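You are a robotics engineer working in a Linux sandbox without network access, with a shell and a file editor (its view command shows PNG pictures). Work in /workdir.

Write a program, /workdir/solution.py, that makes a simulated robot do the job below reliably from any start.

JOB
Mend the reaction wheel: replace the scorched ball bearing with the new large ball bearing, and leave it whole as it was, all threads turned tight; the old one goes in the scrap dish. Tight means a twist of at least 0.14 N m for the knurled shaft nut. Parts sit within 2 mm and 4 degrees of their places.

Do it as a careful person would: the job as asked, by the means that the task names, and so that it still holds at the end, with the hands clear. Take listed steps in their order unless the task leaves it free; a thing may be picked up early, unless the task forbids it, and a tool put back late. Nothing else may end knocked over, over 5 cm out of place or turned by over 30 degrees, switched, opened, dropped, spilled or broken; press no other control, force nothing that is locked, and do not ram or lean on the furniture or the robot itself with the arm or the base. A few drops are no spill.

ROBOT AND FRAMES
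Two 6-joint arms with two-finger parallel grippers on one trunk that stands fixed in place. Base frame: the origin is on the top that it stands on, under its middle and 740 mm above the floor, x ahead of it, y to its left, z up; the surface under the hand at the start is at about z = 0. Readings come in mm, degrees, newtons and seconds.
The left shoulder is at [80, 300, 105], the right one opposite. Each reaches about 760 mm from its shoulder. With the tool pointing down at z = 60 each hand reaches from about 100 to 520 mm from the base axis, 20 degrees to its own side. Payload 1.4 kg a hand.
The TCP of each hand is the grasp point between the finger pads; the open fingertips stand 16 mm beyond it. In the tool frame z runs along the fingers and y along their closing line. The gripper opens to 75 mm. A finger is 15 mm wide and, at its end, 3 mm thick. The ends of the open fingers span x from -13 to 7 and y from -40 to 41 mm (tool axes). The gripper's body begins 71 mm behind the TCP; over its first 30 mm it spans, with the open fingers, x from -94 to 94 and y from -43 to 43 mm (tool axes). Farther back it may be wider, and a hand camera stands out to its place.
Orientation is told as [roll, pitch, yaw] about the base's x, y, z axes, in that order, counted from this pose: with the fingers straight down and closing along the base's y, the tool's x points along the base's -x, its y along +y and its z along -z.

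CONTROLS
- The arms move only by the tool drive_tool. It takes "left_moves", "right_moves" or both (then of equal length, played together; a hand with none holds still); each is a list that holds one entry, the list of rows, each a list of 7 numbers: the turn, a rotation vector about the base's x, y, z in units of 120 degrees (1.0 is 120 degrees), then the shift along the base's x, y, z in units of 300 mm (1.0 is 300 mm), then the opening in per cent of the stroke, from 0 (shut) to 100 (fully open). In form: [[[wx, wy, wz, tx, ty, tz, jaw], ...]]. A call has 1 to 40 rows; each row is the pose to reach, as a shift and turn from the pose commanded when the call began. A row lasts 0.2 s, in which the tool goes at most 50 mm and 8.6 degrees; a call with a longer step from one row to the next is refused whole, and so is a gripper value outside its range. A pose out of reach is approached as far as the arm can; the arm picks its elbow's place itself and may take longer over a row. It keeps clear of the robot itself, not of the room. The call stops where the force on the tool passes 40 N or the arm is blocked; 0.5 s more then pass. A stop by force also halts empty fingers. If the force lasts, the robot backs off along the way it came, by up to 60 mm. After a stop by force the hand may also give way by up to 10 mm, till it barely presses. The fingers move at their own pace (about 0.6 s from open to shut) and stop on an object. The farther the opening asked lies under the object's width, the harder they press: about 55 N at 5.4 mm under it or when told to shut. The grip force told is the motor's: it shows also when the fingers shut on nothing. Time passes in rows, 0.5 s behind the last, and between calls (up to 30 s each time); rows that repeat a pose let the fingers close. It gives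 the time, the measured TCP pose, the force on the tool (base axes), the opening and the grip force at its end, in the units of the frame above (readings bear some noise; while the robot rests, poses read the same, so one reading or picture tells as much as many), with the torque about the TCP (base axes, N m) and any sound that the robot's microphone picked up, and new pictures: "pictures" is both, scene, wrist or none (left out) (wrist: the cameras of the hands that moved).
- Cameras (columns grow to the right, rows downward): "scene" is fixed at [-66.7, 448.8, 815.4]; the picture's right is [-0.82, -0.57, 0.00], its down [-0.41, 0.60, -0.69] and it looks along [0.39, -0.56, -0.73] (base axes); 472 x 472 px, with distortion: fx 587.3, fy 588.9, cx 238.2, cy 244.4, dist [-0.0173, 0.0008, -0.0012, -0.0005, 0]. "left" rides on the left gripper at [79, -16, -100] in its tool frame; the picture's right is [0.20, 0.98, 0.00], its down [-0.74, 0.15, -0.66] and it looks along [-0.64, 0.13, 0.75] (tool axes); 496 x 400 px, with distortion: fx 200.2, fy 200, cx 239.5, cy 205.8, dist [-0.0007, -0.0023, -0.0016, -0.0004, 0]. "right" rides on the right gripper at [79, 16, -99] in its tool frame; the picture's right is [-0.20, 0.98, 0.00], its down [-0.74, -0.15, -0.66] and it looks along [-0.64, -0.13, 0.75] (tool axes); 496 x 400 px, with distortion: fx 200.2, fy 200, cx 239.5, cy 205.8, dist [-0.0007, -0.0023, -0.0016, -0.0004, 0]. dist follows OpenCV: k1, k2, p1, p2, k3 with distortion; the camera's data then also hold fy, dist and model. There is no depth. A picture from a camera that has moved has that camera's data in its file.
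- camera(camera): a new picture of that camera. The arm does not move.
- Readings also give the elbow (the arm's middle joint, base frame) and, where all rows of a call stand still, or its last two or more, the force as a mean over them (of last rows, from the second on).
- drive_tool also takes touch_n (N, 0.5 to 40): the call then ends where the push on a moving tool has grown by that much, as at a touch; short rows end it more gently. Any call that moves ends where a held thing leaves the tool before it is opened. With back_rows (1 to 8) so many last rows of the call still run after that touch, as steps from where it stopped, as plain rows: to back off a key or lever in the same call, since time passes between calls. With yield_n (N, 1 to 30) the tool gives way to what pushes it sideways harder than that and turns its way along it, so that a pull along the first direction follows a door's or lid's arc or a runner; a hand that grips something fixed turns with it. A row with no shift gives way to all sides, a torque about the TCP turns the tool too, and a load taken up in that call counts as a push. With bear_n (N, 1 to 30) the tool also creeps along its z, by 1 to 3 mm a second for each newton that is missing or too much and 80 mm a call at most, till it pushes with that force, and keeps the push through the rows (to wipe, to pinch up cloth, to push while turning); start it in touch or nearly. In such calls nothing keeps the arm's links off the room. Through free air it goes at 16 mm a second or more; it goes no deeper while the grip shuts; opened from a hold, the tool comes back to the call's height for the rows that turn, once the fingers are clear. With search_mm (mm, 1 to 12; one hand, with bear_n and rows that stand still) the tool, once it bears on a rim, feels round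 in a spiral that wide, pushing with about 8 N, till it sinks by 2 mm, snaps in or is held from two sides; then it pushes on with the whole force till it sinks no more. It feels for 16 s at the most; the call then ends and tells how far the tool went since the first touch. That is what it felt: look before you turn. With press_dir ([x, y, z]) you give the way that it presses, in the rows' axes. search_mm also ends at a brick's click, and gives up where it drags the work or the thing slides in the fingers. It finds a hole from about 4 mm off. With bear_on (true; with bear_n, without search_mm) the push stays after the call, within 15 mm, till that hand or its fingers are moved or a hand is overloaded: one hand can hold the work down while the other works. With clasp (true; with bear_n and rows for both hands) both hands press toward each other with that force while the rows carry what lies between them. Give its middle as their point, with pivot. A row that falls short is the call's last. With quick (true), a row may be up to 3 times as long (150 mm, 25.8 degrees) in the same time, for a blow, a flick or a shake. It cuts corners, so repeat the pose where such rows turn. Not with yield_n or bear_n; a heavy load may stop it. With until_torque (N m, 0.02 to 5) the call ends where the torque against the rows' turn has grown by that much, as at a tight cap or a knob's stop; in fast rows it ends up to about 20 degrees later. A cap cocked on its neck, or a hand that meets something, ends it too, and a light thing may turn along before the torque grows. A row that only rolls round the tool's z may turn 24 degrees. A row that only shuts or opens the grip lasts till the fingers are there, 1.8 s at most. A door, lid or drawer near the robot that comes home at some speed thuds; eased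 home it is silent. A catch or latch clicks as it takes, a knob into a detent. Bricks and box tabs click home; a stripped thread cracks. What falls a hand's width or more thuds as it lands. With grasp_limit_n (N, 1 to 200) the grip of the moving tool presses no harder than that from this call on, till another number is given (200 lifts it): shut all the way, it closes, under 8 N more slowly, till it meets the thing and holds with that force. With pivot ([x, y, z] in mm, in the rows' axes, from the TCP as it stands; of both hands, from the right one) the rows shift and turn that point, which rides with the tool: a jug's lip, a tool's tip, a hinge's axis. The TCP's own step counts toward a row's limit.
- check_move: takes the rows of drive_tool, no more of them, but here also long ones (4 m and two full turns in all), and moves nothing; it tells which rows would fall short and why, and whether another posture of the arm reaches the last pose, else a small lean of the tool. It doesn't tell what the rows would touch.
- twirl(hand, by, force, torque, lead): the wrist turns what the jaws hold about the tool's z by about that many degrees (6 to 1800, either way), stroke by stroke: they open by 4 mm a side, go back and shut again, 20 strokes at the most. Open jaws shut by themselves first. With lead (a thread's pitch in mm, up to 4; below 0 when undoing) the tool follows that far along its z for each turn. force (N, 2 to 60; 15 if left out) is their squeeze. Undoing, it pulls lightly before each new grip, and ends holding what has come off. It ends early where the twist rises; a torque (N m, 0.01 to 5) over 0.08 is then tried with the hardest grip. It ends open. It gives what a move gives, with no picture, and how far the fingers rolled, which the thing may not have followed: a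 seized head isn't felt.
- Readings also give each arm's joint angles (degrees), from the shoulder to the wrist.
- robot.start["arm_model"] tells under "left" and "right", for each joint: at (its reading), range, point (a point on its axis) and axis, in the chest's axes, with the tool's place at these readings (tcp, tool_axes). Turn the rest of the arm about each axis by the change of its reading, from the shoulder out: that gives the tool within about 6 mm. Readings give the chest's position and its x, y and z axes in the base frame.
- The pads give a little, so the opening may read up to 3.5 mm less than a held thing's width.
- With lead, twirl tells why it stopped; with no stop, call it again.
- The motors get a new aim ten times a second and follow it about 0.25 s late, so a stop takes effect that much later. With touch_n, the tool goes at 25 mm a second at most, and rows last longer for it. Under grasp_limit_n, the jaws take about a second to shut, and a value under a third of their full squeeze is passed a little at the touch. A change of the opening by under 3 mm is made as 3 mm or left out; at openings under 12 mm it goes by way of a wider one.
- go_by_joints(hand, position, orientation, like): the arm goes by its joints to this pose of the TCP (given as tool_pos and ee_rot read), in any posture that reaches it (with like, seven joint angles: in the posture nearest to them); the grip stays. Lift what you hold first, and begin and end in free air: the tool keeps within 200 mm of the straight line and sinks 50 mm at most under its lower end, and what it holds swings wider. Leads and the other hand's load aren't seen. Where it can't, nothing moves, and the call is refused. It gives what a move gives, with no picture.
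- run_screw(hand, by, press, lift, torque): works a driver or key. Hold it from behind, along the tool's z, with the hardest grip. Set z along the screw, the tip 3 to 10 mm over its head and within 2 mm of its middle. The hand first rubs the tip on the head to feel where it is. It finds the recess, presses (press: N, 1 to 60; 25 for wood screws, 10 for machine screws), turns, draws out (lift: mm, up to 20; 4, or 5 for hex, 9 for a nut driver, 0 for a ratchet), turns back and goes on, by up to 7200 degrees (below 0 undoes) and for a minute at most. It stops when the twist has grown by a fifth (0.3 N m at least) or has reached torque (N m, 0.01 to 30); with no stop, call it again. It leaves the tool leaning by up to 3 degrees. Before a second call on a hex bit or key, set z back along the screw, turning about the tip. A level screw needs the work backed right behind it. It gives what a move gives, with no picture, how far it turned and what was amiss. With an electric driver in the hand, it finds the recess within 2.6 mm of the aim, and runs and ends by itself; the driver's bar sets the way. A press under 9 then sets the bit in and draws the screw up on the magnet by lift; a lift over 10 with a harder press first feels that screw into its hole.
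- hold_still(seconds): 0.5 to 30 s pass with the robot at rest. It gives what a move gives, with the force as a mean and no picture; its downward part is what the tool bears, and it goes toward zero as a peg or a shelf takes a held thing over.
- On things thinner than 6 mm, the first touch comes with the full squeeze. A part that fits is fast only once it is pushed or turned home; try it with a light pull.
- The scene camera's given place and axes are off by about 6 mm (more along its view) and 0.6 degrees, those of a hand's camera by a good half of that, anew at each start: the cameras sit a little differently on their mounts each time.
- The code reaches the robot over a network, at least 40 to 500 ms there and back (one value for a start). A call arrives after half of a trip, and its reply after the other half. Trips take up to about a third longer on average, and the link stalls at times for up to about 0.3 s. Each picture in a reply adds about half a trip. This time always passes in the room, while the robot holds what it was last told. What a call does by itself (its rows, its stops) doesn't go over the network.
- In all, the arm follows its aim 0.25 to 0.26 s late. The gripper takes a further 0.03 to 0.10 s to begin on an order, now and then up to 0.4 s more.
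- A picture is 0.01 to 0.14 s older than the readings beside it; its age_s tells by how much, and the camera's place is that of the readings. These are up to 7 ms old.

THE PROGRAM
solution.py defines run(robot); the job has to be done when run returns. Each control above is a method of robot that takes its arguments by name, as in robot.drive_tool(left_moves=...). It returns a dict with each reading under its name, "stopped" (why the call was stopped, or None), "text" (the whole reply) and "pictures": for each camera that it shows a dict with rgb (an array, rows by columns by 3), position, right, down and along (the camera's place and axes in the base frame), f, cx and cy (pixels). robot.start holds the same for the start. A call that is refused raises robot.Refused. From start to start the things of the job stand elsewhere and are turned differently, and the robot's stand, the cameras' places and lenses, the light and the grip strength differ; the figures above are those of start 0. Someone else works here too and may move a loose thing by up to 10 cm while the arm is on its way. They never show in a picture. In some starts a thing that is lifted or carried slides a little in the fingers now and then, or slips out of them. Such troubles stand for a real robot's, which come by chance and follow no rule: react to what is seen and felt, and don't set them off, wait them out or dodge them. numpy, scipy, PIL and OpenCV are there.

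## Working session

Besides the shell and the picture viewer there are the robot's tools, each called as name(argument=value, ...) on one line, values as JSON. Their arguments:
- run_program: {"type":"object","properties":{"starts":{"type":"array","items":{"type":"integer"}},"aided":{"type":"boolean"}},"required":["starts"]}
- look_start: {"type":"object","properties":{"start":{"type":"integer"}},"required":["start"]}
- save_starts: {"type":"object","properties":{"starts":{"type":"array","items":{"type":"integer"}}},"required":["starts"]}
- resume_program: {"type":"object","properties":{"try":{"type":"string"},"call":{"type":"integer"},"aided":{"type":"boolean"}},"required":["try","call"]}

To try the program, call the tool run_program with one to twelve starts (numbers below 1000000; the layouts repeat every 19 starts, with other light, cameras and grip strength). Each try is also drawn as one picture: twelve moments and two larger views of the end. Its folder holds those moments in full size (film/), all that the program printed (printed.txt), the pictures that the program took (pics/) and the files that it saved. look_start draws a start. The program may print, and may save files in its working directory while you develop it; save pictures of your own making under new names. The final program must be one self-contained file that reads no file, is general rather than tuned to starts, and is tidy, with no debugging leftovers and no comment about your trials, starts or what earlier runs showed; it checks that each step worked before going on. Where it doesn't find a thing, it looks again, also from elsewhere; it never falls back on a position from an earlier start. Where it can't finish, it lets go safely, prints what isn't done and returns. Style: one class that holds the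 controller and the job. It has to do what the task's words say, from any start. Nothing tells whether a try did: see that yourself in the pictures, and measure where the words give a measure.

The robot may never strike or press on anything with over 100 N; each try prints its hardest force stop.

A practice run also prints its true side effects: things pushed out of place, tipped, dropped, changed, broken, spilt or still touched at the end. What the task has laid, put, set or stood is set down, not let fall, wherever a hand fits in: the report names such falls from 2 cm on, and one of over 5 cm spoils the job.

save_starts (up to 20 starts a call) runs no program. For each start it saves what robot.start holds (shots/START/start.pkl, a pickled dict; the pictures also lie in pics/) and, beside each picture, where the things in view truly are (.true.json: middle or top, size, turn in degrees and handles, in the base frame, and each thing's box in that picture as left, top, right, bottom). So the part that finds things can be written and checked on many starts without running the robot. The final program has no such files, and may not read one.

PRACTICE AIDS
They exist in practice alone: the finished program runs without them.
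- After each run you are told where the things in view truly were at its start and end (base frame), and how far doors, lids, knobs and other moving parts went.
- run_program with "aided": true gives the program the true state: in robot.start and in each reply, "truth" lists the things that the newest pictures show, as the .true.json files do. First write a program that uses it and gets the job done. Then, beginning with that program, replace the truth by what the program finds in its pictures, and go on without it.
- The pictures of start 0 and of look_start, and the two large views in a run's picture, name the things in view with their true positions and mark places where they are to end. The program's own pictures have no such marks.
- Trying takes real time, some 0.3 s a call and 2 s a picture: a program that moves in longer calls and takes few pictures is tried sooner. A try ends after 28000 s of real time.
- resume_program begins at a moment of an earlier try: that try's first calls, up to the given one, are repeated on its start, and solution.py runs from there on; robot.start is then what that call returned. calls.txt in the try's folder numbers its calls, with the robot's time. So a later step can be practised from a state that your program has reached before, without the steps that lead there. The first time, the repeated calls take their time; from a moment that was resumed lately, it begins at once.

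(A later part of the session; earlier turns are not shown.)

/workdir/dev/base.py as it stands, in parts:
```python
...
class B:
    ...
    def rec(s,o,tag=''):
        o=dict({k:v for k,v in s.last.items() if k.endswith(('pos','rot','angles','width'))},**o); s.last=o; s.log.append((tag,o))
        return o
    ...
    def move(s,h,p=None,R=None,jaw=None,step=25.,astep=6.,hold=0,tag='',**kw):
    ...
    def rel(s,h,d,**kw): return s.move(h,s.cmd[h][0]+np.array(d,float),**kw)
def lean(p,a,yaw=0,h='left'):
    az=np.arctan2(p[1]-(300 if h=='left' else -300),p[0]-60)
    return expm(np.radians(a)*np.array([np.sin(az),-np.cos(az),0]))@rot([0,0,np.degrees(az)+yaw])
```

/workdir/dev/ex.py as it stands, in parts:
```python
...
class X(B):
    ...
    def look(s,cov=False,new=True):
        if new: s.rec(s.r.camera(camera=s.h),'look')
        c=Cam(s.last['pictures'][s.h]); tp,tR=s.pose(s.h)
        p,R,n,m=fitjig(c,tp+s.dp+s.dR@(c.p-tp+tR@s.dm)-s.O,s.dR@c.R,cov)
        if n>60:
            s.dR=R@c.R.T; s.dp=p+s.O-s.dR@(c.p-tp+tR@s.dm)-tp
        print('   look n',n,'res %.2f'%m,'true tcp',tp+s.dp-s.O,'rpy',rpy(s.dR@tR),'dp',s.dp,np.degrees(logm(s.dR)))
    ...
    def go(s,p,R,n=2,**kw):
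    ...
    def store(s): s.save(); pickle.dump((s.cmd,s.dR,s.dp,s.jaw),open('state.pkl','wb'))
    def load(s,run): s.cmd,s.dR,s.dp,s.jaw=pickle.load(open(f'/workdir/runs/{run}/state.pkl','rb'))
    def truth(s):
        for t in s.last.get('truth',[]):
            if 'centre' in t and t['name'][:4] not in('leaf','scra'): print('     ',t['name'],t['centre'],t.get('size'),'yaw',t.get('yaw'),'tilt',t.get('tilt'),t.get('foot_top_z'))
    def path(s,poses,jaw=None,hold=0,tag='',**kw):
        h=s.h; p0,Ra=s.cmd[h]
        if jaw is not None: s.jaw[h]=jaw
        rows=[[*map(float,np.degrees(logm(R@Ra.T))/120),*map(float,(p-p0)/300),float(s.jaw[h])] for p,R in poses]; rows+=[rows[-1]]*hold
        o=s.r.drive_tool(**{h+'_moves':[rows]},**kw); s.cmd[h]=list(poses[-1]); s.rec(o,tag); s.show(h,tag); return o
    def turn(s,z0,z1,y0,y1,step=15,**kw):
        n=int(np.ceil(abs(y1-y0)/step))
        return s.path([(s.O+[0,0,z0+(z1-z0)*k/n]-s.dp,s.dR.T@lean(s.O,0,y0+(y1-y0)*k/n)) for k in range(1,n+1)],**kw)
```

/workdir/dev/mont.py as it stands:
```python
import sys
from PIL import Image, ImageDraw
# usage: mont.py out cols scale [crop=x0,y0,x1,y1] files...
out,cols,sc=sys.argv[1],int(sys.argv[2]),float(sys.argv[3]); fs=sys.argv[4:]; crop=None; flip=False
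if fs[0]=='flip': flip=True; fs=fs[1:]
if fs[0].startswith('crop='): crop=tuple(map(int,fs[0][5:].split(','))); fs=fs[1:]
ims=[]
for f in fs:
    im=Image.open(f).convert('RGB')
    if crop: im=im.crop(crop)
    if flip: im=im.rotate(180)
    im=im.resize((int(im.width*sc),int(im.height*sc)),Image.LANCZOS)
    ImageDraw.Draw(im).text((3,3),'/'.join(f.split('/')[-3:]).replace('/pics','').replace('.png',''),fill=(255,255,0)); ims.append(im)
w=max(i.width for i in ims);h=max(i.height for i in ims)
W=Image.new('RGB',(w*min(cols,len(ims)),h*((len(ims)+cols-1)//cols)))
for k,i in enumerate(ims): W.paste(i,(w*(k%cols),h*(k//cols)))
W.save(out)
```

resume_program(try="006_start0", call=29, aided=true)

```text
start 0: the program ran to its end; ended at 275 s after 116 calls; force stops 0; side effects: none; picture: runs/008_start0/film.png
truly, at the start (base frame, mm): large ball bearing middle [182.0, -40.0, 5.0], turned 69.0 degrees; wheel cover middle [270.0, 80.0, 61.0], turned -90.0 degrees; scrap dish inside top [320.0, -210.0, 4.0], turned -90.0 degrees; scrap dish middle [320.0, -210.0, 11.0], turned -90.0 degrees; leaflet middle [584.0, -38.0, 133.0], turned -91.0 degrees
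truly, at the end (base frame, mm): large ball bearing middle [182.0, -40.0, 5.0], turned 69.0 degrees; flywheel middle [270.0, 80.0, 41.0], turned -90.0 degrees; small ball bearing middle [270.0, 80.0, 59.0], turned -90.0 degrees; knurled shaft nut middle [270.0, 80.0, 79.0], turned -158.0 degrees; wheel cover middle [338.0, 262.0, 43.0], turned -52.0 degrees; scrap dish inside top [320.0, -210.0, 4.0], turned -90.0 degrees; scrap dish middle [320.0, -210.0, 11.0], turned -90.0 degrees; leaflet middle [584.0, -38.0, 133.0], turned -91.0 degrees
 0.02, -0.01] w 36.2 0.1  
102  l cmd [267.3  71.3  99.5] got [267.6, 71.7, 96.1] [2.7, -0.9, -134.6] F [0.97, -0.85, -0.19] T [-0.02, 0.0, 0.01] w 26.5 55.0  
103  l cmd [267.3  71.3 100.5] got [265.1, 70.2, 96.8] [-2.3, 1.6, 40.1] F [2.0, -1.6, 0.8] T [0.02, 0.04, -0.01] w 26.2 55.2  
   look n 149 res 0.06 true tcp [-2.22 -0.89 92.16] rpy [ 0.66  0.69 40.2 ] dp [ 2.68  8.91 -4.64] [2.85 1.21 0.05]
[([270.0, 80.0, 79.0], 23.0, 1)]
105  l cmd [267.3  71.1 107.3] got [264.5, 70.4, 98.0] [-2.2, 1.6, 40.2] F [-0.07, -0.32, -1.86] T [-0.05, -0.04, -0.05] w 26.2 55.1  
rise 1.2000000000000028
106  l cmd [267.3  71.1  99.9] got [265.5, 69.5, 96.9] [-2.5, 1.6, 40.2] F [1.2, -1.3, 0.5] T [0.04, -0.01, 0.02] w 26.2 55.3  
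107  l cmd [267.3  71.1  99.9] got [265.7, 69.8, 96.8] [-2.5, 1.6, 40.3] F [0.98, -1.02, 0.39] T [0.02, 0.01, -0.02] w 36.2 0.1  
108  l cmd [267.3  71.1  99.9] got [266.8, 72.1, 96.4] [2.1, -0.9, -134.7] F [1.5, -1.6, -0.4] T [-0.01, -0.04, 0.03] w 36.2 0.1  
109  l cmd [267.3  71.1  99.9] got [266.9, 71.1, 96.6] [2.7, -0.7, -134.8] F [1.8, -1.74, 0.86] T [0.04, 0.05, -0.03] w 26.5 55.1  
110  l cmd [267.3  71.1 100.9] got [265.3, 70.1, 97.4] [-2.3, 1.5, 40.2] F [0.5, -0.5, 0.0] T [0.01, 0.06, -0.04] w 26.2 54.8  
   look n 151 res 0.07 true tcp [-2.05 -0.95 92.75] rpy [ 0.66  0.56 40.3 ] dp [ 2.65  8.95 -4.65] [2.87 1.19 0.04]
[([270.0, 80.0, 79.0], -158.0, 1)]
112  l cmd [267.4  71.1 107.9] got [265.1, 70.7, 98.4] [-2.2, 1.5, 40.2] F [-0.15, -0.15, -1.76] T [-0.07, -0.01, -0.06] w 26.2 54.8  
rise 1.0
113  l cmd [267.4  71.1 100.4] got [265.9, 70.3, 97.4] [-2.5, 1.5, 40.2] F [2.0, -1.9, 0.8] T [0.01, 0.02, -0.02] w 26.2 55.0  
114  l cmd [267.4  71.1 100.4] got [266.5, 70.8, 97.2] [-2.5, 1.5, 40.4] F [0.91, -1.2, 0.54] T [0.03, 0.01, -0.02] w 36.2 0.1  
115  l cmd [267.4  71.1 130.4] got [265.3, 71.8, 122.6] [-2.2, 1.6, 40.4] F [-0.2, 0.0, -1.8] T [-0.02, -0.05, -0.05] w 36.2 0.1  
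   look n 143 res 0.06 true tcp [ -1.84   0.38 117.81] rpy [ 0.72  0.55 40.57] dp [ 2.86  8.58 -4.79] [2.91 1.1  0.11]
      large ball bearing [182.0, -40.0, 5.0] [32.0, 32.0, 10.0] yaw 69.0 tilt 0 [0.0, 10.0]
      flywheel [270.0, 80.0, 41.0] [94.0, 94.0, 29.0] yaw -90.0 tilt 0 [27.0, 56.0]
      small ball bearing [270.0, 80.0, 59.0] [28.0, 28.0, 10.0] yaw -90.0 tilt 0 [54.0, 64.0]
      knurled shaft nut [270.0, 80.0, 79.0] [28.0, 28.0, 14.0] yaw -158.0 tilt 0 [72.0, 86.0]
      wheel cover [338.0, 262.0, 43.0] [113.0, 113.0, 86.0] yaw -52.0 tilt 0 [0.0, 86.0]
```

```bash
cd /workdir; d=$(ls -d runs/* | tail -1); cut -c1-170 $d/printed.txt | head -20; grep -A1 "look" $d/printed.txt | grep -v '^--' | cut -c1-80 | paste - - | tail -16; grep rise $d/printed.txt | cut -c1-10 | tr '\n' ' '; tail -3 $d/calls.txt; python3 dev/mont.py /tmp/a.png 3 2.6 flip crop=130,70,350,270 $(ls $d/pics/*_left.png | tail -3)
```

```text
2  l cmd [266.5  71.8  90. ] got [264.3, 73.0, 85.4] [-1.6, -1.8, -46.8] F [-1.6, 0.8, -0.7] T [-0.04, 0.02, 0.02] w 36.2 0.0  
3  l cmd [266.5  71.8  90. ] got [266.0, 72.7, 87.2] [1.9, -1.2, -134.6] F [1.2, -0.3, 1.2] T [0.03, 0.03, 0.04] w 36.2 0.0  
4  l cmd [266.5  71.8  90. ] got [267.2, 71.7, 87.1] [2.3, -1.2, -134.7] F [0.93, -1.05, 0.52] T [0.02, 0.01, 0.0] w 26.2 55.6  
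5  l cmd [266.5  71.8  91. ] got [265.1, 69.6, 88.6] [-2.2, 2.0, 39.6] F [1.6, -1.5, 0.5] T [0.0, 0.15, -0.09] w 26.2 54.6  
   look n 146 res 0.07 true tcp [-1.99 -1.46 83.99] rpy [ 0.72  1.14 39.71] dp [ 2.91  8.94 -4.61] [2.79 1.2  0.03]
[([270.0, 80.0, 72.0], 84.0, 0)]
7  l cmd [267.1  71.1  99.6] got [264.3, 70.6, 88.7] [-1.9, 2.1, 40.0] F [-1.11, -0.87, -8.3] T [-0.09, 0.04, -0.1] w 26.2 54.9  
rise 0.10000000000000853
8  l cmd [267.1  71.1  92.2] got [265.2, 69.7, 88.5] [-2.2, 2.0, 40.0] F [1.6, -0.6, 0.3] T [-0.03, 0.03, -0.04] w 26.2 55.0  
9  l cmd [267.1  71.1  92.2] got [265.2, 69.6, 89.1] [-2.3, 2.0, 40.3] F [1.18, -1.79, -0.19] T [0.01, 0.0, 0.01] w 36.2 0.0  
10  l cmd [267.1  71.1  92.2] got [268.0, 71.1, 89.2] [2.3, -0.8, -134.5] F [0.8, -1.7, 0.6] T [0.01, 0.02, 0.03] w 36.2 0.1  
11  l cmd [267.1  71.1  92.2] got [267.5, 71.6, 89.1] [2.2, -0.8, -134.5] F [1.32, -0.98, 0.49] T [-0.05, -0.02, 0.05] w 26.7 55.0  
12  l cmd [267.1  71.1  93.2] got [265.3, 69.5, 90.7] [-2.3, 1.6, 39.8] F [2.6, -3.2, 1.3] T [0.19, 0.22, -0.11] w 26.5 54.7  
   look n 151 res 0.07 true tcp [-1.92 -1.77 85.87] rpy [ 0.65  0.65 39.88] dp [ 2.78  8.73 -4.83] [2.88 1.16 0.02]
[([270.0, 80.0, 73.0], -100.0, 0)]
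14  l cmd [267.2  71.3 100.4] got [264.4, 70.1, 90.9] [-2.2, 1.7, 39.9] F [-0.15, -2.0, -5.8] T [0.06, 0.02, -0.03] w 26.5 55.6  
rise 0.20000000000000284
15  l cmd [267.2  71.3  92.9] got [264.9, 69.7, 90.6] [-2.4, 1.6, 39.9] F [1.0, -2.0, 1.8] T [0.05, -0.08, -0.05] w 26.5 55.2  
16  l cmd [267.2  71.3  92.9] got [264.4, 70.8, 89.6] [-2.4, 1.7, 40.1] F [1.33, -1.86, 0.97] T [0.03, 0.0, 0.0] w 36.5 0.1  
17  l cmd [267.2  71.3  92.9] got [267.5, 72.4, 89.7] [2.2, -0.9, -134.3] F [1.6, -1.2, 0.0] T [0.03, 0.02, 0.01] w 36.5 0.1  
   look n 151 res 0.07 true tcp [-1.92 -1.77 85.87] rpy [ 0.65  0.65 39.88] dp [	[([270.0, 80.0, 73.0], -100.0, 0)]
   look n 145 res 0.06 true tcp [-2.48 -1.82 86.34] rpy [ 0.64  1.   39.92] dp [	[([270.0, 80.0, 73.0], 75.0, 0)]
   look n 150 res 0.07 true tcp [-1.72 -1.15 85.82] rpy [ 0.87  0.78 39.78] dp [	[([270.0, 80.0, 74.0], -109.0, 0)]
   look n 152 res 0.06 true tcp [-2.6  -1.86 87.24] rpy [ 0.64  0.74 40.2 ] dp [	[([270.0, 80.0, 75.0], 65.0, 0)]
   look n 151 res 0.07 true tcp [-2.22 -1.46 87.29] rpy [ 0.65  0.7  39.99] dp [	[([270.0, 80.0, 75.0], -123.0, 0)]
   look n 148 res 0.06 true tcp [-1.95 -1.23 88.85] rpy [ 0.66  0.52 40.09] dp [	[([270.0, 80.0, 76.0], 53.0, 0)]
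   look n 149 res 0.06 true tcp [-2.02 -1.22 88.41] rpy [ 0.77  0.72 40.  ] dp [	[([270.0, 80.0, 76.0], -132.0, 0)]
   look n 148 res 0.07 true tcp [-2.77 -1.74 89.25] rpy [ 0.74  0.9  39.81] dp [	[([270.0, 80.0, 77.0], 43.0, 0)]
   look n 150 res 0.06 true tcp [-2.7  -1.74 89.69] rpy [ 0.53  0.9  40.01] dp [	[([270.0, 80.0, 78.0], -144.0, 0)]
   look n 147 res 0.07 true tcp [-2.88 -1.98 90.39] rpy [ 0.66  1.01 39.79] dp [	[([270.0, 80.0, 78.0], 28.0, 0)]
   look n 147 res 0.07 true tcp [-2.92 -1.87 90.82] rpy [ 0.66  1.14 40.23] dp [	[([270.0, 80.0, 79.0], -157.0, 0)]
   look n 147 res 0.07 true tcp [-2.26 -1.14 91.78] rpy [ 0.35  0.78 40.33] dp [	[([270.0, 80.0, 79.0], 22.0, 1)]
   look n 144 res 0.06 true tcp [-1.97 -1.65 91.72] rpy [ 0.36  0.77 40.09] dp [	[([270.0, 80.0, 79.0], -157.0, 0)]
   look n 149 res 0.06 true tcp [-2.22 -0.89 92.16] rpy [ 0.66  0.69 40.2 ] dp [	[([270.0, 80.0, 79.0], 23.0, 1)]
   look n 151 res 0.07 true tcp [-2.05 -0.95 92.75] rpy [ 0.66  0.56 40.3 ] dp [	[([270.0, 80.0, 79.0], -158.0, 1)]
   look n 143 res 0.06 true tcp [ -1.84   0.38 117.81] rpy [ 0.72  0.55 40.57] d	      large ball bearing [182.0, -40.0, 5.0] [32.0, 32.0, 10.0] yaw 69.0 tilt 0 
rise 0.100 rise 0.200 rise 0.299 rise 0.299 rise 0.400 rise 0.299 rise 0.099 rise 0.399 rise 0.5 rise 0.300 rise 0.299 rise 0.200 rise 0.799 rise 0.700 rise 1.200 rise 1.0 143 271.7 s drive_tool
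144 273.9 s drive_tool
145 274.3 s camera
```

View /tmp/a.png

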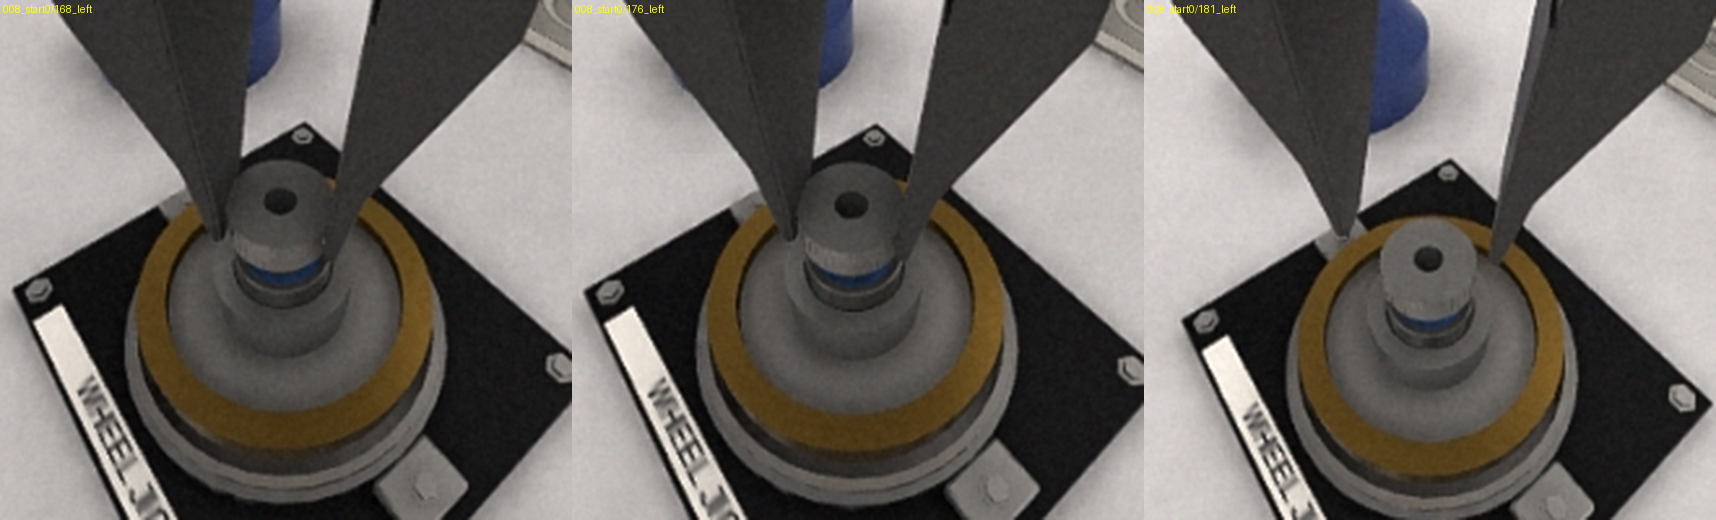

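```bash
cd /workdir
cat >> dev/ex.py <<'E'
    def up(s,dz,**kw): return s.rel(s.h,[0,0,dz],**kw)
    def grab(s,z,jaw,y=0,above=25):
        O=s.O; R=lean(O,0,y)
        s.go(O+[0,0,z+above],R,n=1,jaw=jaw); s.look()
        s.go(O+[0,0,z],R,n=2); s.look()
        s.move(s.h,jaw=0); s.look()
    def park(s,xy,zc,zt,jaw):
        p=np.array([*xy,zc]); s.go(p,lean(p,0),n=1,step=40)
        p[2]=zt+8; s.go(p,lean(p,0),n=1)
        s.up(-14,step=4,hold=2); s.move(s.h,jaw=jaw); s.up(zc-zt+6,pictures='wrist'); s.truth()
E
cat > solution.py <<'E'
import sys; sys.path.insert(0,'/workdir/dev')
from ex import *
def run(robot):
    b=X(robot); h='left'; O=b.O; b.load('008_start0')
    b.rec(robot.hold_still(seconds=.5))
    b.turn(122,122,88,0)
    b.grab(90,55)
    b.up(15,step=5,hold=2); b.up(20); b.look(); b.truth()
    b.park((210,210),115,18,60)
    b.grab(73.5,55,above=35)
    b.up(15,step=5,hold=2); b.up(15,step=5,hold=2); b.up(15,step=5,hold=2); b.look(); b.truth()
    b.park((150,150),115,19.5,60)
    b.grab(58,75,above=50)
    b.up(15,step=5,hold=2); b.up(15,step=5,hold=2); b.up(15,step=5,hold=2);b.up(30,step=10,hold=2); b.look(); b.truth()
    b.park((410,130),130,31,75)
    for p,a,y in [([270,80,110],0,0),([270,80,70],0,0),([270,80,95],30,0),([240,110,60],35,0)]:
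        o=b.go(p,lean(p,a,y),n=1); b.look()
    b.go([270,80,110],lean(O,0),n=1); b.look()
    b.truth()
    b.store()
E
```

```text
(no output)
```

resume_program(try="008_start0", call=145, aided=true)

```text
start 0: the program crashed; ended at 277 s after 2 calls; force stops 0; side effects: none; picture: runs/009_start0/film.png
truly, at the start (base frame, mm): large ball bearing middle [182.0, -40.0, 5.0], turned 69.0 degrees; wheel cover middle [270.0, 80.0, 61.0], turned -90.0 degrees; scrap dish inside top [320.0, -210.0, 4.0], turned -90.0 degrees; scrap dish middle [320.0, -210.0, 11.0], turned -90.0 degrees; leaflet middle [584.0, -38.0, 133.0], turned -91.0 degrees
truly, at the end (base frame, mm): large ball bearing middle [182.0, -40.0, 5.0], turned 69.0 degrees; flywheel middle [270.0, 80.0, 41.0], turned -90.0 degrees; small ball bearing middle [270.0, 80.0, 59.0], turned -90.0 degrees; knurled shaft nut middle [270.0, 80.0, 79.0], turned -160.0 degrees; wheel cover middle [338.0, 262.0, 43.0], turned -52.0 degrees; scrap dish inside top [320.0, -210.0, 4.0], turned -90.0 degrees; scrap dish middle [320.0, -210.0, 11.0], turned -90.0 degrees; leaflet middle [584.0, -38.0, 133.0], turned -91.0 degrees
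Traceback (most recent call last):
  File "solution.py", line 6, in run
    b.turn(122,122,88,0)
    ~~~~~~^^^^^^^^^^^^^^
  File "/workdir/dev/ex.py", line 60, in turn
    return s.path([(s.O+[0,0,z0+(z1-z0)*k/n]-s.dp,s.dR.T@lean(s.O,0,y0+(y1-y0)*k/n)) for k in range(1,n+1)],**kw)
           ~~~~~~^^^^^^^^^^^^^^^^^^^^^^^^^^^^^^^^^^^^^^^^^^^^^^^^^^^^^^^^^^^^^^^^^^^^^^^^^^^^^^^^^^^^^^^^^^^^^^^^
  File "/workdir/dev/ex.py", line 57, in path
    o=s.r.drive_tool(**{h+'_moves':[rows]},**kw); s.cmd[h]=list(poses[-1]); s.rec(o,tag); s.show(h,tag); return o
Refused: row 1 steps farther than a row can; nothing moved
```

```bash
cd /workdir; d=$(ls -d runs/* | tail -1); cut -c1-190 $d/printed.txt | grep -v "err \|wheel cover\|large ball" | sed 's/T \[[^]]*\]//' | head -64;  python3 dev/mont.py /tmp/a.png 5 1.7 flip crop=130,50,350,250 $(ls $d/pics/*_left.png | tail -20)
```

```text
Traceback (most recent call last):
  File "solution.py", line 6, in run
    b.turn(122,122,88,0)
    ~~~~~~^^^^^^^^^^^^^^
  File "/workdir/dev/ex.py", line 60, in turn
    return s.path([(s.O+[0,0,z0+(z1-z0)*k/n]-s.dp,s.dR.T@lean(s.O,0,y0+(y1-y0)*k/n)) for k in range(1,n+1)],**kw)
           ~~~~~~^^^^^^^^^^^^^^^^^^^^^^^^^^^^^^^^^^^^^^^^^^^^^^^^^^^^^^^^^^^^^^^^^^^^^^^^^^^^^^^^^^^^^^^^^^^^^^^^
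  File "/workdir/dev/ex.py", line 57, in path
    o=s.r.drive_tool(**{h+'_moves':[rows]},**kw); s.cmd[h]=list(poses[-1]); s.rec(o,tag); s.show(h,tag); return o
Refused: row 1 steps farther than a row can; nothing moved
```

View /tmp/a.png

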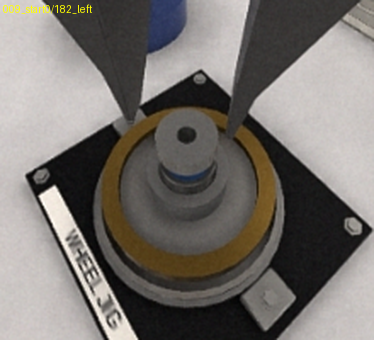

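```bash
cd /workdir; sed -i 's/b.turn(122,122,88,0)/b.turn(122,122,88,0,step=8)/' solution.py
```

```text
(no output)
```

resume_program(try="008_start0", call=145, aided=true)

```text
start 0: the program ran to its end; ended at 342 s after 45 calls; force stops 0; side effects: rw flywheel is still touched; picture: runs/010_start0/film.png
truly, at the start (base frame, mm): large ball bearing middle [182.0, -40.0, 5.0], turned 69.0 degrees; wheel cover middle [270.0, 80.0, 61.0], turned -90.0 degrees; scrap dish inside top [320.0, -210.0, 4.0], turned -90.0 degrees; scrap dish middle [320.0, -210.0, 11.0], turned -90.0 degrees; leaflet middle [584.0, -38.0, 133.0], turned -91.0 degrees
truly, at the end (base frame, mm): large ball bearing middle [182.0, -40.0, 5.0], turned 69.0 degrees; flywheel middle [272.0, 78.0, 100.0], turned -90.0 degrees; small ball bearing middle [272.0, 78.0, 117.0], turned -89.0 degrees; knurled shaft nut middle [206.0, 208.0, 7.0], turned -144.0 degrees; wheel cover middle [338.0, 262.0, 43.0], turned -52.0 degrees; scrap dish inside top [320.0, -210.0, 4.0], turned -90.0 degrees; scrap dish middle [320.0, -210.0, 11.0], turned -90.0 degrees; leaflet middle [584.0, -38.0, 133.0], turned -91.0 degrees
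] [28.0, 28.0, 10.0] yaw -90.0 tilt 16 [54.0, 74.0]
      knurled shaft nut [206.0, 208.0, 7.0] [28.0, 28.0, 14.0] yaw -144.0 tilt 0 [0.0, 14.0]
      wheel cover [338.0, 262.0, 43.0] [113.0, 113.0, 86.0] yaw -52.0 tilt 0 [0.0, 86.0]
34  l cmd [266.1  71.  109.9] got [264.7, 74.5, 98.9] [-1.3, -0.2, -47.7] F [-2.5, 2.4, -1.3] T [-0.01, -0.03, -0.06] w 56.4 0.0  
     err [ -0.11   2.85 -12.22] [-0.01  1.78  0.82 -0.35  0.34 -1.07]
   look n 182 res 0.07 true tcp [-0.97  1.87 96.45] rpy [  0.36   2.17 -47.63] dp [ 4.33  7.37 -2.45] [2.87 0.37 0.04]
36  l cmd [265.   73.5  61.8] got [264.5, 74.1, 56.8] [-1.4, -1.3, -47.1] F [-0.5, -0.2, 1.3] T [0.05, 0.04, -0.01] w 56.4 0.1  
     err [-1.17  1.47 -3.65] [ 0.21  0.76  0.01  0.29  0.29 -0.55]
37  l cmd [266.1  72.1  65.5] got [265.2, 74.3, 55.5] [-2.1, -1.4, -46.2] F [0.4, -0.2, 1.3] T [0.02, -0.03, 0.0] w 56.4 0.0  
     err [-0.47  1.67 -4.95] [-0.34  0.78  0.28 -0.12 -0.4  -0.2 ]
   look n 159 res 0.08 true tcp [-0.56  2.71 52.78] rpy [ -0.48   1.19 -46.17] dp [ 4.24  8.41 -2.72] [2.99 0.62 0.03]
39  l cmd [266.1  72.1  65.5] got [264.9, 73.7, 55.4] [-2.2, -1.5, -46.0] F [0.83, -1.45, 0.91] T [0.07, -0.01, -0.02] w 41.3 54.7  
   look n 152 res 0.08 true tcp [-1.08  2.16 52.57] rpy [ -0.65   1.06 -45.96] dp [ 4.02  8.46 -2.83] [2.92 0.66 0.05]
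41  l cmd [266.1  72.1  80.5] got [263.7, 74.7, 57.5] [-2.3, -1.1, -46.0] F [-1.56, 1.4, -6.76] T [0.0, -0.05, -0.01] w 41.3 55.0  
42  l cmd [266.1  72.1  95.5] got [264.9, 74.2, 72.8] [-2.3, -0.6, -46.0] F [-0.68, 0.08, -5.32] T [-0.04, 0.01, -0.04] w 41.3 55.1  
43  l cmd [266.1  72.1 110.5] got [265.1, 73.5, 85.5] [-2.3, -0.4, -46.0] F [-0.71, 0.4, -5.34] T [-0.02, 0.0, -0.03] w 41.3 54.6  
44  l cmd [266.1  72.1 140.5] got [265.9, 73.0, 114.6] [-2.3, -0.3, -46.0] F [0.21, 0.07, -5.58] T [-0.03, 0.0, 0.0] w 41.3 55.5  
   look n 143 res 0.07 true tcp [  0.08   0.64 111.03] rpy [ -0.74   1.83 -45.82] dp [ 4.18  7.64 -3.57] [2.62 0.36 0.15]
      large ball bearing [182.0, -40.0, 5.0] [32.0, 32.0, 10.0] yaw 69.0 tilt 0 [0.0, 10.0]
      flywheel [272.0, 78.0, 100.0] [94.0, 94.0, 29.0] yaw -90.0 tilt 1 [84.0, 115.0]
      small ball bearing [272.0, 78.0, 117.0] [28.0, 28.0, 10.0] yaw -89.0 tilt 1 [112.0, 123.0]
      knurled shaft nut [206.0, 208.0, 7.0] [28.0, 28.0, 14.0] yaw -144.0 tilt 0 [0.0, 14.0]
      wheel cover [338.0, 262.0, 43.0] [113.0, 113.0, 86.0] yaw -52.0 tilt 0 [0.0, 86.0]
UNREACHABLE [408.09 124.92 131.18] 4 4 [25.95 38.54 51.29 89.13 88.16 -0.3 ]
```

```bash
cd /workdir; d=$(ls -d runs/* | tail -1); cut -c1-190 $d/printed.txt | grep -v "err \|wheel cover\|large ball" | sed 's/T \[[^]]*\]//; s/ dp .*//' | head -70;  python3 dev/mont.py /tmp/a.png 5 1.7 flip crop=130,50,350,250 $(ls $d/pics/*_left.png | tail -20)
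```

```text
2  l cmd [267.1  71.4 126.8] got [265.1, 75.0, 125.1] [-1.4, -2.7, -46.3] F [-2.3, 1.8, -0.9]  w 36.5 0.0  
3  l cmd [265.8  71.6 114. ] got [265.9, 72.2, 116.2] [-1.1, -2.4, -46.6] F [0.2, 1.3, 1.5]  w 41.6 0.0  
   look n 180 res 0.08 true tcp [  0.62   1.06 113.75] rpy [  0.45   0.17 -46.17]
5  l cmd [263.7  71.9  86.7] got [264.9, 73.2, 89.3] [-1.4, -2.1, -47.3] F [0.5, -1.0, 0.1]  w 41.6 0.0  
6  l cmd [263.9  67.9  98.3] got [263.2, 72.5, 90.1] [-1.7, -2.0, -47.3] F [0.4, 0.9, -2.2]  w 41.6 0.0  
   look n 171 res 0.08 true tcp [-1.61  1.74 86.76] rpy [ -0.05   0.45 -46.92]
8  l cmd [263.9  67.9  98.3] got [263.5, 71.8, 90.9] [-1.6, -2.2, -47.3] F [0.47, 0.02, -0.58]  w 26.7 55.4  
   look n 169 res 0.08 true tcp [-1.41  1.1  87.52] rpy [  0.03   0.29 -46.95]
10  l cmd [263.9  67.9 113.3] got [263.3, 71.3, 103.2] [-1.6, -2.0, -47.4] F [-0.09, 0.47, -1.92]  w 26.7 54.5  
11  l cmd [263.9  67.9 133.3] got [262.9, 71.3, 123.4] [-1.6, -1.9, -47.4] F [-1.0, 1.7, -3.1]  w 26.7 55.2  
   look n 167 res 0.07 true tcp [ -2.11  -0.21 120.08] rpy [  0.04   0.66 -47.05]
      flywheel [270.0, 80.0, 41.0] [94.0, 94.0, 29.0] yaw -90.0 tilt 0 [27.0, 56.0]
      small ball bearing [270.0, 80.0, 59.0] [28.0, 28.0, 10.0] yaw -90.0 tilt 0 [54.0, 64.0]
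      knurled shaft nut [269.0, 79.0, 112.0] [28.0, 28.0, 14.0] yaw -160.0 tilt 0 [104.0, 119.0]
13  l cmd [203.6 201.7 118. ] got [205.0, 202.3, 117.5] [-2.0, -1.9, -31.5] F [1.1, -2.4, 0.6]  w 26.7 55.0  
14  l cmd [201.7 201.9  25.4] got [202.7, 202.3, 27.0] [-2.2, -1.4, -31.5] F [1.1, -0.5, 0.1]  w 26.7 54.7  
15  l cmd [201.7 201.9  11.4] got [202.4, 201.7, 17.2] [-2.2, -1.4, -31.6] F [0.43, -0.64, 8.63]  w 26.7 55.2  
16  l cmd [201.7 201.9  11.4] got [202.1, 201.9, 17.7] [-2.1, -1.3, -31.7] F [-0.33, 0.38, 0.22]  w 44.6 0.2  
17  l cmd [201.7 201.9 114.4] got [199.6, 204.5, 108.0] [-2.2, 0.1, -31.7] F [-0.7, 1.1, -1.1]  w 44.6 0.1  
      flywheel [270.0, 80.0, 41.0] [94.0, 94.0, 29.0] yaw -90.0 tilt 0 [27.0, 56.0]
      small ball bearing [270.0, 80.0, 59.0] [28.0, 28.0, 10.0] yaw -90.0 tilt 0 [54.0, 64.0]
      knurled shaft nut [206.0, 208.0, 7.0] [28.0, 28.0, 14.0] yaw -144.0 tilt 0 [0.0, 14.0]
18  l cmd [267.1  68.5 110.2] got [265.8, 69.9, 108.4] [-1.5, -2.6, -46.9] F [-1.3, 2.8, -1.3]  w 41.6 0.0  
   look n 177 res 0.07 true tcp [  0.39  -1.5  105.66] rpy [  0.05  -0.22 -46.46]
20  l cmd [265.2  73.8  70.5] got [264.1, 73.3, 73.5] [-1.6, -1.8, -46.9] F [-1.1, 2.0, 0.2]  w 41.6 0.0  
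21  l cmd [265.2  68.8  82. ] got [263.2, 72.1, 75.1] [-1.4, -1.8, -47.1] F [-0.5, 0.3, -1.1]  w 41.6 0.1  
   look n 168 res 0.08 true tcp [-1.71  1.3  72.18] rpy [  0.13   0.66 -46.67]
23  l cmd [265.2  68.8  82. ] got [263.4, 71.9, 75.1] [-1.5, -1.9, -47.2] F [-0.05, 0.46, -0.1]  w 26.7 55.4  
   look n 163 res 0.08 true tcp [-1.54  1.3  72.18] rpy [  0.09   0.55 -46.8 ]
25  l cmd [265.2  68.8  97. ] got [263.3, 72.8, 76.1] [-1.5, -1.4, -47.1] F [-2.59, 3.74, -10.66]  w 26.7 54.9  
26  l cmd [265.2  68.8 112. ] got [264.7, 71.0, 100.5] [-1.5, -1.2, -47.2] F [0.26, 0.17, -1.47]  w 0.0 38.4 stopped in row 5 (left hand): the held thing left the tool; t
27  l cmd [265.2  68.8 127. ] got [264.0, 71.9, 111.7] [-1.4, -0.8, -47.2] F [-0.25, 1.24, -1.28]  w 0.0 38.5  
   look n 180 res 0.07 true tcp [ -0.81   0.25 108.58] rpy [  0.24   1.64 -46.84]
      flywheel [270.0, 80.0, 41.0] [94.0, 94.0, 29.0] yaw -90.0 tilt 0 [27.0, 56.0]
      small ball bearing [270.0, 79.0, 64.0] [28.0, 28.0, 10.0] yaw -90.0 tilt 16 [54.0, 74.0]
      knurled shaft nut [206.0, 208.0, 7.0] [28.0, 28.0, 14.0] yaw -144.0 tilt 0 [0.0, 14.0]
29  l cmd [143.9 142.7 117.8] got [145.6, 143.1, 105.5] [-1.1, -0.9, -59.6] F [2.3, -0.9, 0.8]  w 0.0 39.3  
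30  l cmd [142.2 143.7  26.1] got [142.5, 143.8, 17.7] [-1.1, -0.2, -59.7] F [-0.9, -0.1, 2.2]  w 0.0 39.7  
31  l cmd [142.2 143.7  12.1] got [142.0, 143.3, 17.0] [-1.1, -0.3, -59.7] F [0.29, -0.81, 17.13]  w 0.0 39.2  
32  l cmd [142.2 143.7  12.1] got [159.2, 152.3, 18.5] [4.3, -0.6, -60.0] F [4.3, 2.16, 18.09]  w 44.6 0.0  
33  l cmd [142.2 143.7 113.6] got [144.7, 147.8, 98.3] [-0.4, 1.4, -59.9] F [-0.2, 0.8, -0.3]  w 45.4 0.1  
      flywheel [270.0, 80.0, 41.0] [94.0, 94.0, 29.0] yaw -90.0 tilt 0 [27.0, 56.0]
      small ball bearing [270.0, 79.0, 64.0] [28.0, 28.0, 10.0] yaw -90.0 tilt 16 [54.0, 74.0]
      knurled shaft nut [206.0, 208.0, 7.0] [28.0, 28.0, 14.0] yaw -144.0 tilt 0 [0.0, 14.0]
34  l cmd [266.1  71.  109.9] got [264.7, 74.5, 98.9] [-1.3, -0.2, -47.7] F [-2.5, 2.4, -1.3]  w 56.4 0.0  
   look n 182 res 0.07 true tcp [-0.97  1.87 96.45] rpy [  0.36   2.17 -47.63]
36  l cmd [265.   73.5  61.8] got [264.5, 74.1, 56.8] [-1.4, -1.3, -47.1] F [-0.5, -0.2, 1.3]  w 56.4 0.1  
37  l cmd [266.1  72.1  65.5] got [265.2, 74.3, 55.5] [-2.1, -1.4, -46.2] F [0.4, -0.2, 1.3]  w 56.4 0.0  
   look n 159 res 0.08 true tcp [-0.56  2.71 52.78] rpy [ -0.48   1.19 -46.17]
39  l cmd [266.1  72.1  65.5] got [264.9, 73.7, 55.4] [-2.2, -1.5, -46.0] F [0.83, -1.45, 0.91]  w 41.3 54.7  
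   look n 152 res 0.08 true tcp [-1.08  2.16 52.57] rpy [ -0.65   1.06 -45.96]
41  l cmd [266.1  72.1  80.5] got [263.7, 74.7, 57.5] [-2.3, -1.1, -46.0] F [-1.56, 1.4, -6.76]  w 41.3 55.0  
42  l cmd [266.1  72.1  95.5] got [264.9, 74.2, 72.8] [-2.3, -0.6, -46.0] F [-0.68, 0.08, -5.32]  w 41.3 55.1  
43  l cmd [266.1  72.1 110.5] got [265.1, 73.5, 85.5] [-2.3, -0.4, -46.0] F [-0.71, 0.4, -5.34]  w 41.3 54.6  
44  l cmd [266.1  72.1 140.5] got [265.9, 73.0, 114.6] [-2.3, -0.3, -46.0] F [0.21, 0.07, -5.58]  w 41.3 55.5  
   look n 143 res 0.07 true tcp [  0.08   0.64 111.03] rpy [ -0.74   1.83 -45.82]
      flywheel [272.0, 78.0, 100.0] [94.0, 94.0, 29.0] yaw -90.0 tilt 1 [84.0, 115.0]
      small ball bearing [272.0, 78.0, 117.0] [28.0, 28.0, 10.0] yaw -89.0 tilt 1 [112.0, 123.0]
      knurled shaft nut [206.0, 208.0, 7.0] [28.0, 28.0, 14.0] yaw -144.0 tilt 0 [0.0, 14.0]
UNREACHABLE [408.09 124.92 131.18] 4 4 [25.95 38.54 51.29 89.13 88.16 -0.3 ]
```

View /tmp/a.png

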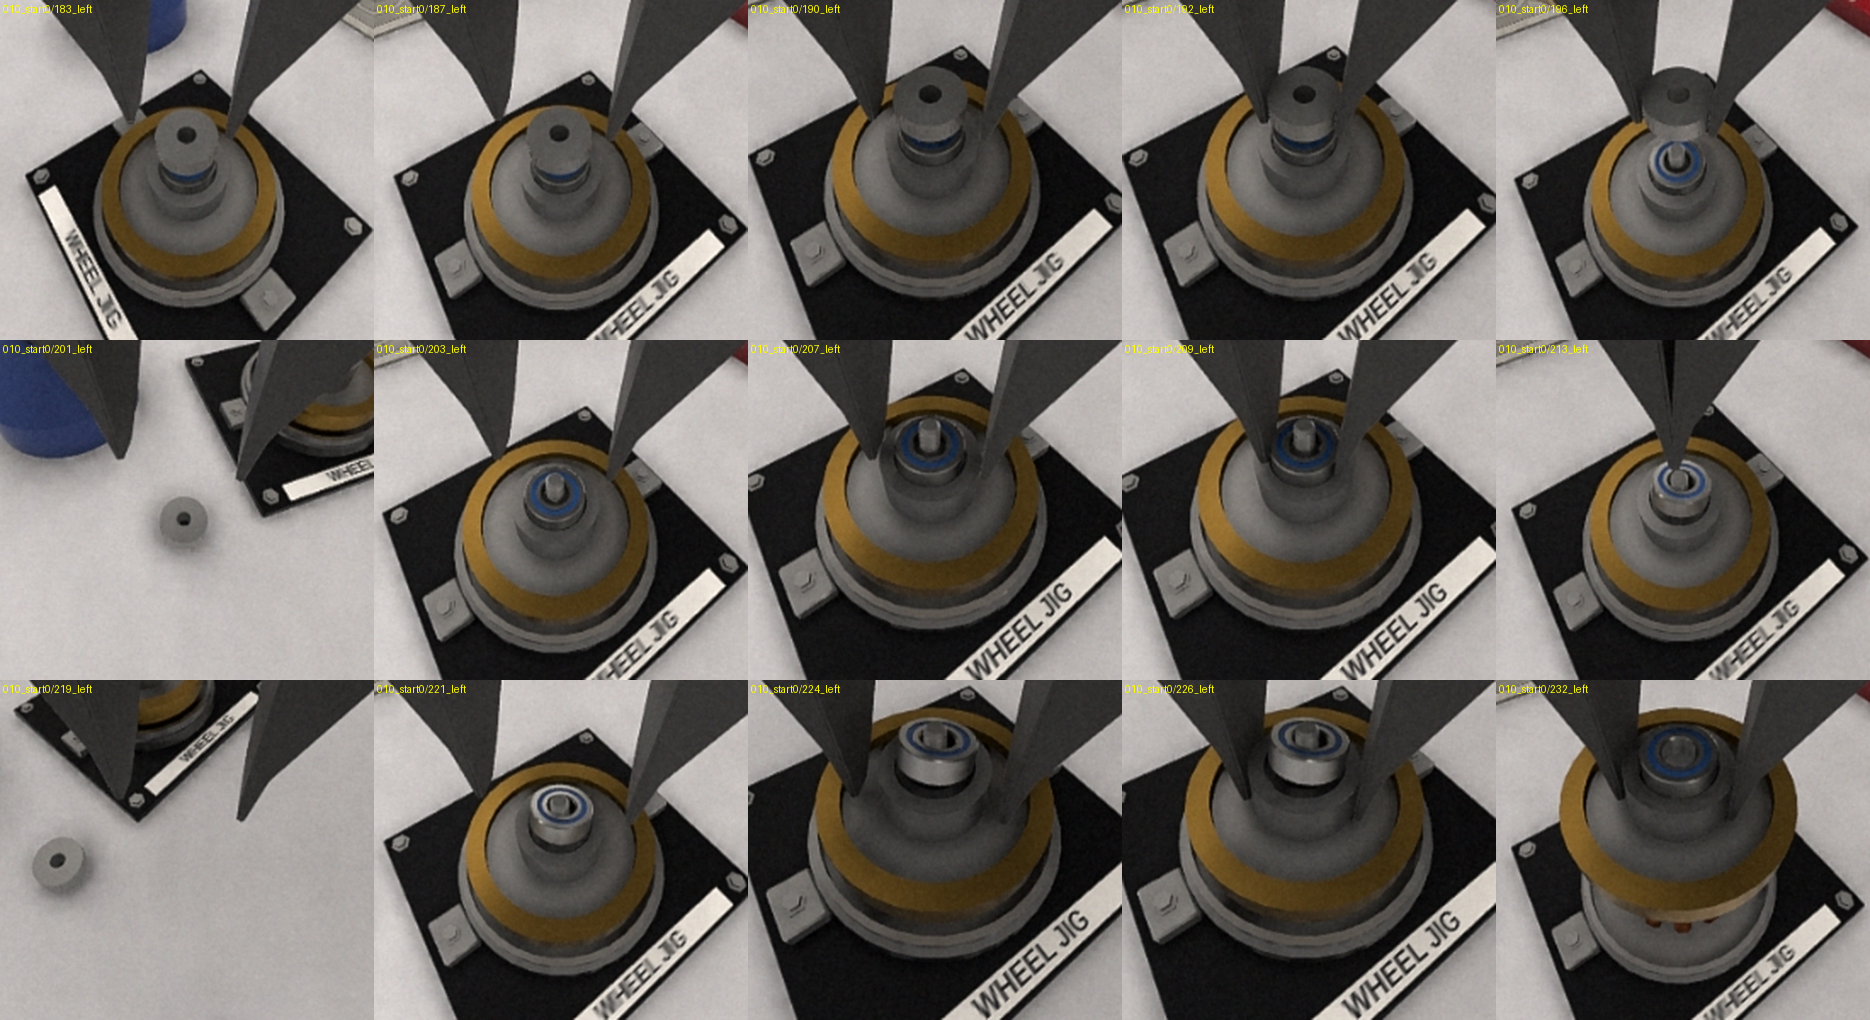

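```bash
cd /workdir; grep -n "^2[567] \|^4[12] " runs/010_start0/printed.txt | cut -c130-500; sed -n '168,173p' runs/010_start0/calls.txt; cat > solution.py <<'E'
import sys; sys.path.insert(0,'/workdir/dev')
from ex import *
def run(robot):
    b=X(robot); h='left'; O=b.O; b.load('008_start0')
    b.rec(robot.hold_still(seconds=.5))
    b.turn(122,122,88,0,step=8)
    b.grab(90,55)
    b.up(35,step=7); b.park((210,210),115,18,60)
    b.grab(55,75,above=50)
    for k in range(6): b.up(8,step=4,hold=2); b.look(); b.truth()
    b.up(40,step=10,hold=2); b.look(); b.truth()
    b.park((130,130),120,28,75)
    for p,a,y in [([270,80,110],0,0),([270,80,95],0,60),([270,80,95],30,0),([240,110,60],35,0)]:
        o=b.go(p,lean(p,a,y),n=1); b.look()
    b.go([270,80,110],lean(O,0),n=1); b.look()
    b.truth()
    b.store()
E
```

```text
7 54.9  
.4 stopped in row 5 (left hand): the held thing left the tool; the commanded pose is now the measured one ['stopped in row 5 (left hand): the held thing left the tool; the commanded pose is now the measured one']
 38.5  
5.0  
 55.1  
168 308.1 s drive_tool
169 308.5 s camera
170 310.8 s drive_tool
171 312.5 s drive_tool
172 314.4 s drive_tool
173 314.9 s camera
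```

resume_program(try="008_start0", call=145, aided=true)

```text
start 0: the program ran to its end; ended at 353 s after 51 calls; force stops 0; side effects: none; picture: runs/011_start0/film.png
truly, at the start (base frame, mm): large ball bearing middle [182.0, -40.0, 5.0], turned 69.0 degrees; wheel cover middle [270.0, 80.0, 61.0], turned -90.0 degrees; scrap dish inside top [320.0, -210.0, 4.0], turned -90.0 degrees; scrap dish middle [320.0, -210.0, 11.0], turned -90.0 degrees; leaflet middle [584.0, -38.0, 133.0], turned -91.0 degrees
truly, at the end (base frame, mm): large ball bearing middle [182.0, -40.0, 5.0], turned 69.0 degrees; flywheel middle [135.0, 133.0, 15.0], turned -111.0 degrees; small ball bearing middle [135.0, 133.0, 32.0], turned -111.0 degrees; knurled shaft nut middle [206.0, 209.0, 7.0], turned -145.0 degrees; wheel cover middle [338.0, 262.0, 43.0], turned -52.0 degrees; scorched ball bearing middle [270.0, 80.0, 31.0], turned -90.0 degrees; scrap dish inside top [320.0, -210.0, 4.0], turned -90.0 degrees; scrap dish middle [320.0, -210.0, 11.0], turned -90.0 degrees; leaflet middle [584.0, -38.0, 133.0], turned -91.0 degrees
.0, 10.0]
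      flywheel [135.0, 133.0, 15.0] [94.0, 94.0, 29.0] yaw -111.0 tilt 0 [0.0, 29.0]
      small ball bearing [135.0, 133.0, 32.0] [28.0, 28.0, 10.0] yaw -111.0 tilt 0 [27.0, 37.0]
      knurled shaft nut [206.0, 209.0, 7.0] [28.0, 28.0, 14.0] yaw -145.0 tilt 0 [0.0, 14.0]
      wheel cover [338.0, 262.0, 43.0] [113.0, 113.0, 86.0] yaw -52.0 tilt 0 [0.0, 86.0]
42  l cmd [267.8  70.6 112.2] got [266.5, 73.7, 109.7] [-1.4, -2.1, -47.3] F [-2.6, 3.2, -0.6] T [0.02, -0.04, -0.02] w 56.2 0.0  
     err [ 0.47  1.37 -3.89] [-0.01 -0.15  1.07 -0.94  0.21 -0.76]
   look n 185 res 0.08 true tcp [  0.29   1.24 107.18] rpy [  0.24   0.3  -47.26] dp [ 3.79  7.54 -2.52] [2.88 0.43 0.07]
44  l cmd [265.8  73.2  98.9] got [265.4, 73.4, 95.0] [-2.4, 0.9, 12.6] F [1.3, -2.1, 0.1] T [0.06, 0.01, -0.06] w 56.2 0.1  
     err [-0.81  0.94 -2.52] [-0.08  0.68 -0.15  0.29 -0.25 -1.07]
   look n 168 res 0.09 true tcp [-1.33  1.92 91.24] rpy [ 0.7   1.26 12.67] dp [ 3.27  8.52 -3.76] [2.95 1.03 0.01]
46  l cmd [265.7  72.4  99.4] got [267.3, 74.1, 97.4] [-0.4, -32.4, -46.5] F [2.0, -1.1, 1.0] T [0.01, 0.05, 0.03] w 56.2 0.2  
     err [ 0.57  2.62 -1.36] [ 0.04  0.09  0.07  0.31  0.63 -0.76]
   look n 74 res 0.08 true tcp [ 2.01  2.84 89.5 ] rpy [  1.32 -29.72 -46.51] dp [ 4.71  8.74 -7.9 ] [2.96 0.78 0.88]
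48  l cmd [232.5 100.3  68. ] got [232.8, 101.8, 66.1] [-1.3, -37.2, -46.9] F [1.3, -1.5, 0.6] T [0.06, 0.01, 0.03] w 56.2 0.1  
     err [-2.49  0.54 -1.8 ] [0.68 0.   0.19 0.29 0.59 0.1 ]
   look n 79 res 0.07 true tcp [-30.51  30.3   55.36] rpy [  0.43 -35.16 -47.57] dp [  6.69   8.5  -10.74] [2.44 0.36 0.35]
50  l cmd [264.8  71.1 119.5] got [262.8, 73.7, 117.5] [-1.7, -1.4, -47.6] F [-1.9, 1.9, 0.0] T [-0.04, -0.03, 0.07] w 56.2 0.0  
     err [-0.51  2.2  -3.24] [-0.22  0.17  0.62 -0.14 -0.32 -1.16]
   look n 185 res 0.07 true tcp [ -3.73   1.09 114.74] rpy [ -0.07   0.93 -47.45] dp [ 3.47  7.39 -2.76] [2.82 0.37 0.16]
      large ball bearing [182.0, -40.0, 5.0] [32.0, 32.0, 10.0] yaw 69.0 tilt 0 [0.0, 10.0]
      flywheel [135.0, 133.0, 15.0] [94.0, 94.0, 29.0] yaw -111.0 tilt 0 [0.0, 29.0]
      small ball bearing [135.0, 133.0, 32.0] [28.0, 28.0, 10.0] yaw -111.0 tilt 0 [27.0, 37.0]
      knurled shaft nut [206.0, 209.0, 7.0] [28.0, 28.0, 14.0] yaw -145.0 tilt 0 [0.0, 14.0]
      wheel cover [338.0, 262.0, 43.0] [113.0, 113.0, 86.0] yaw -52.0 tilt 0 [0.0, 86.0]
      scorched ball bearing [270.0, 80.0, 31.0] [32.0, 32.0, 10.0] yaw -90.0 tilt 0 [26.0, 36.0]
```

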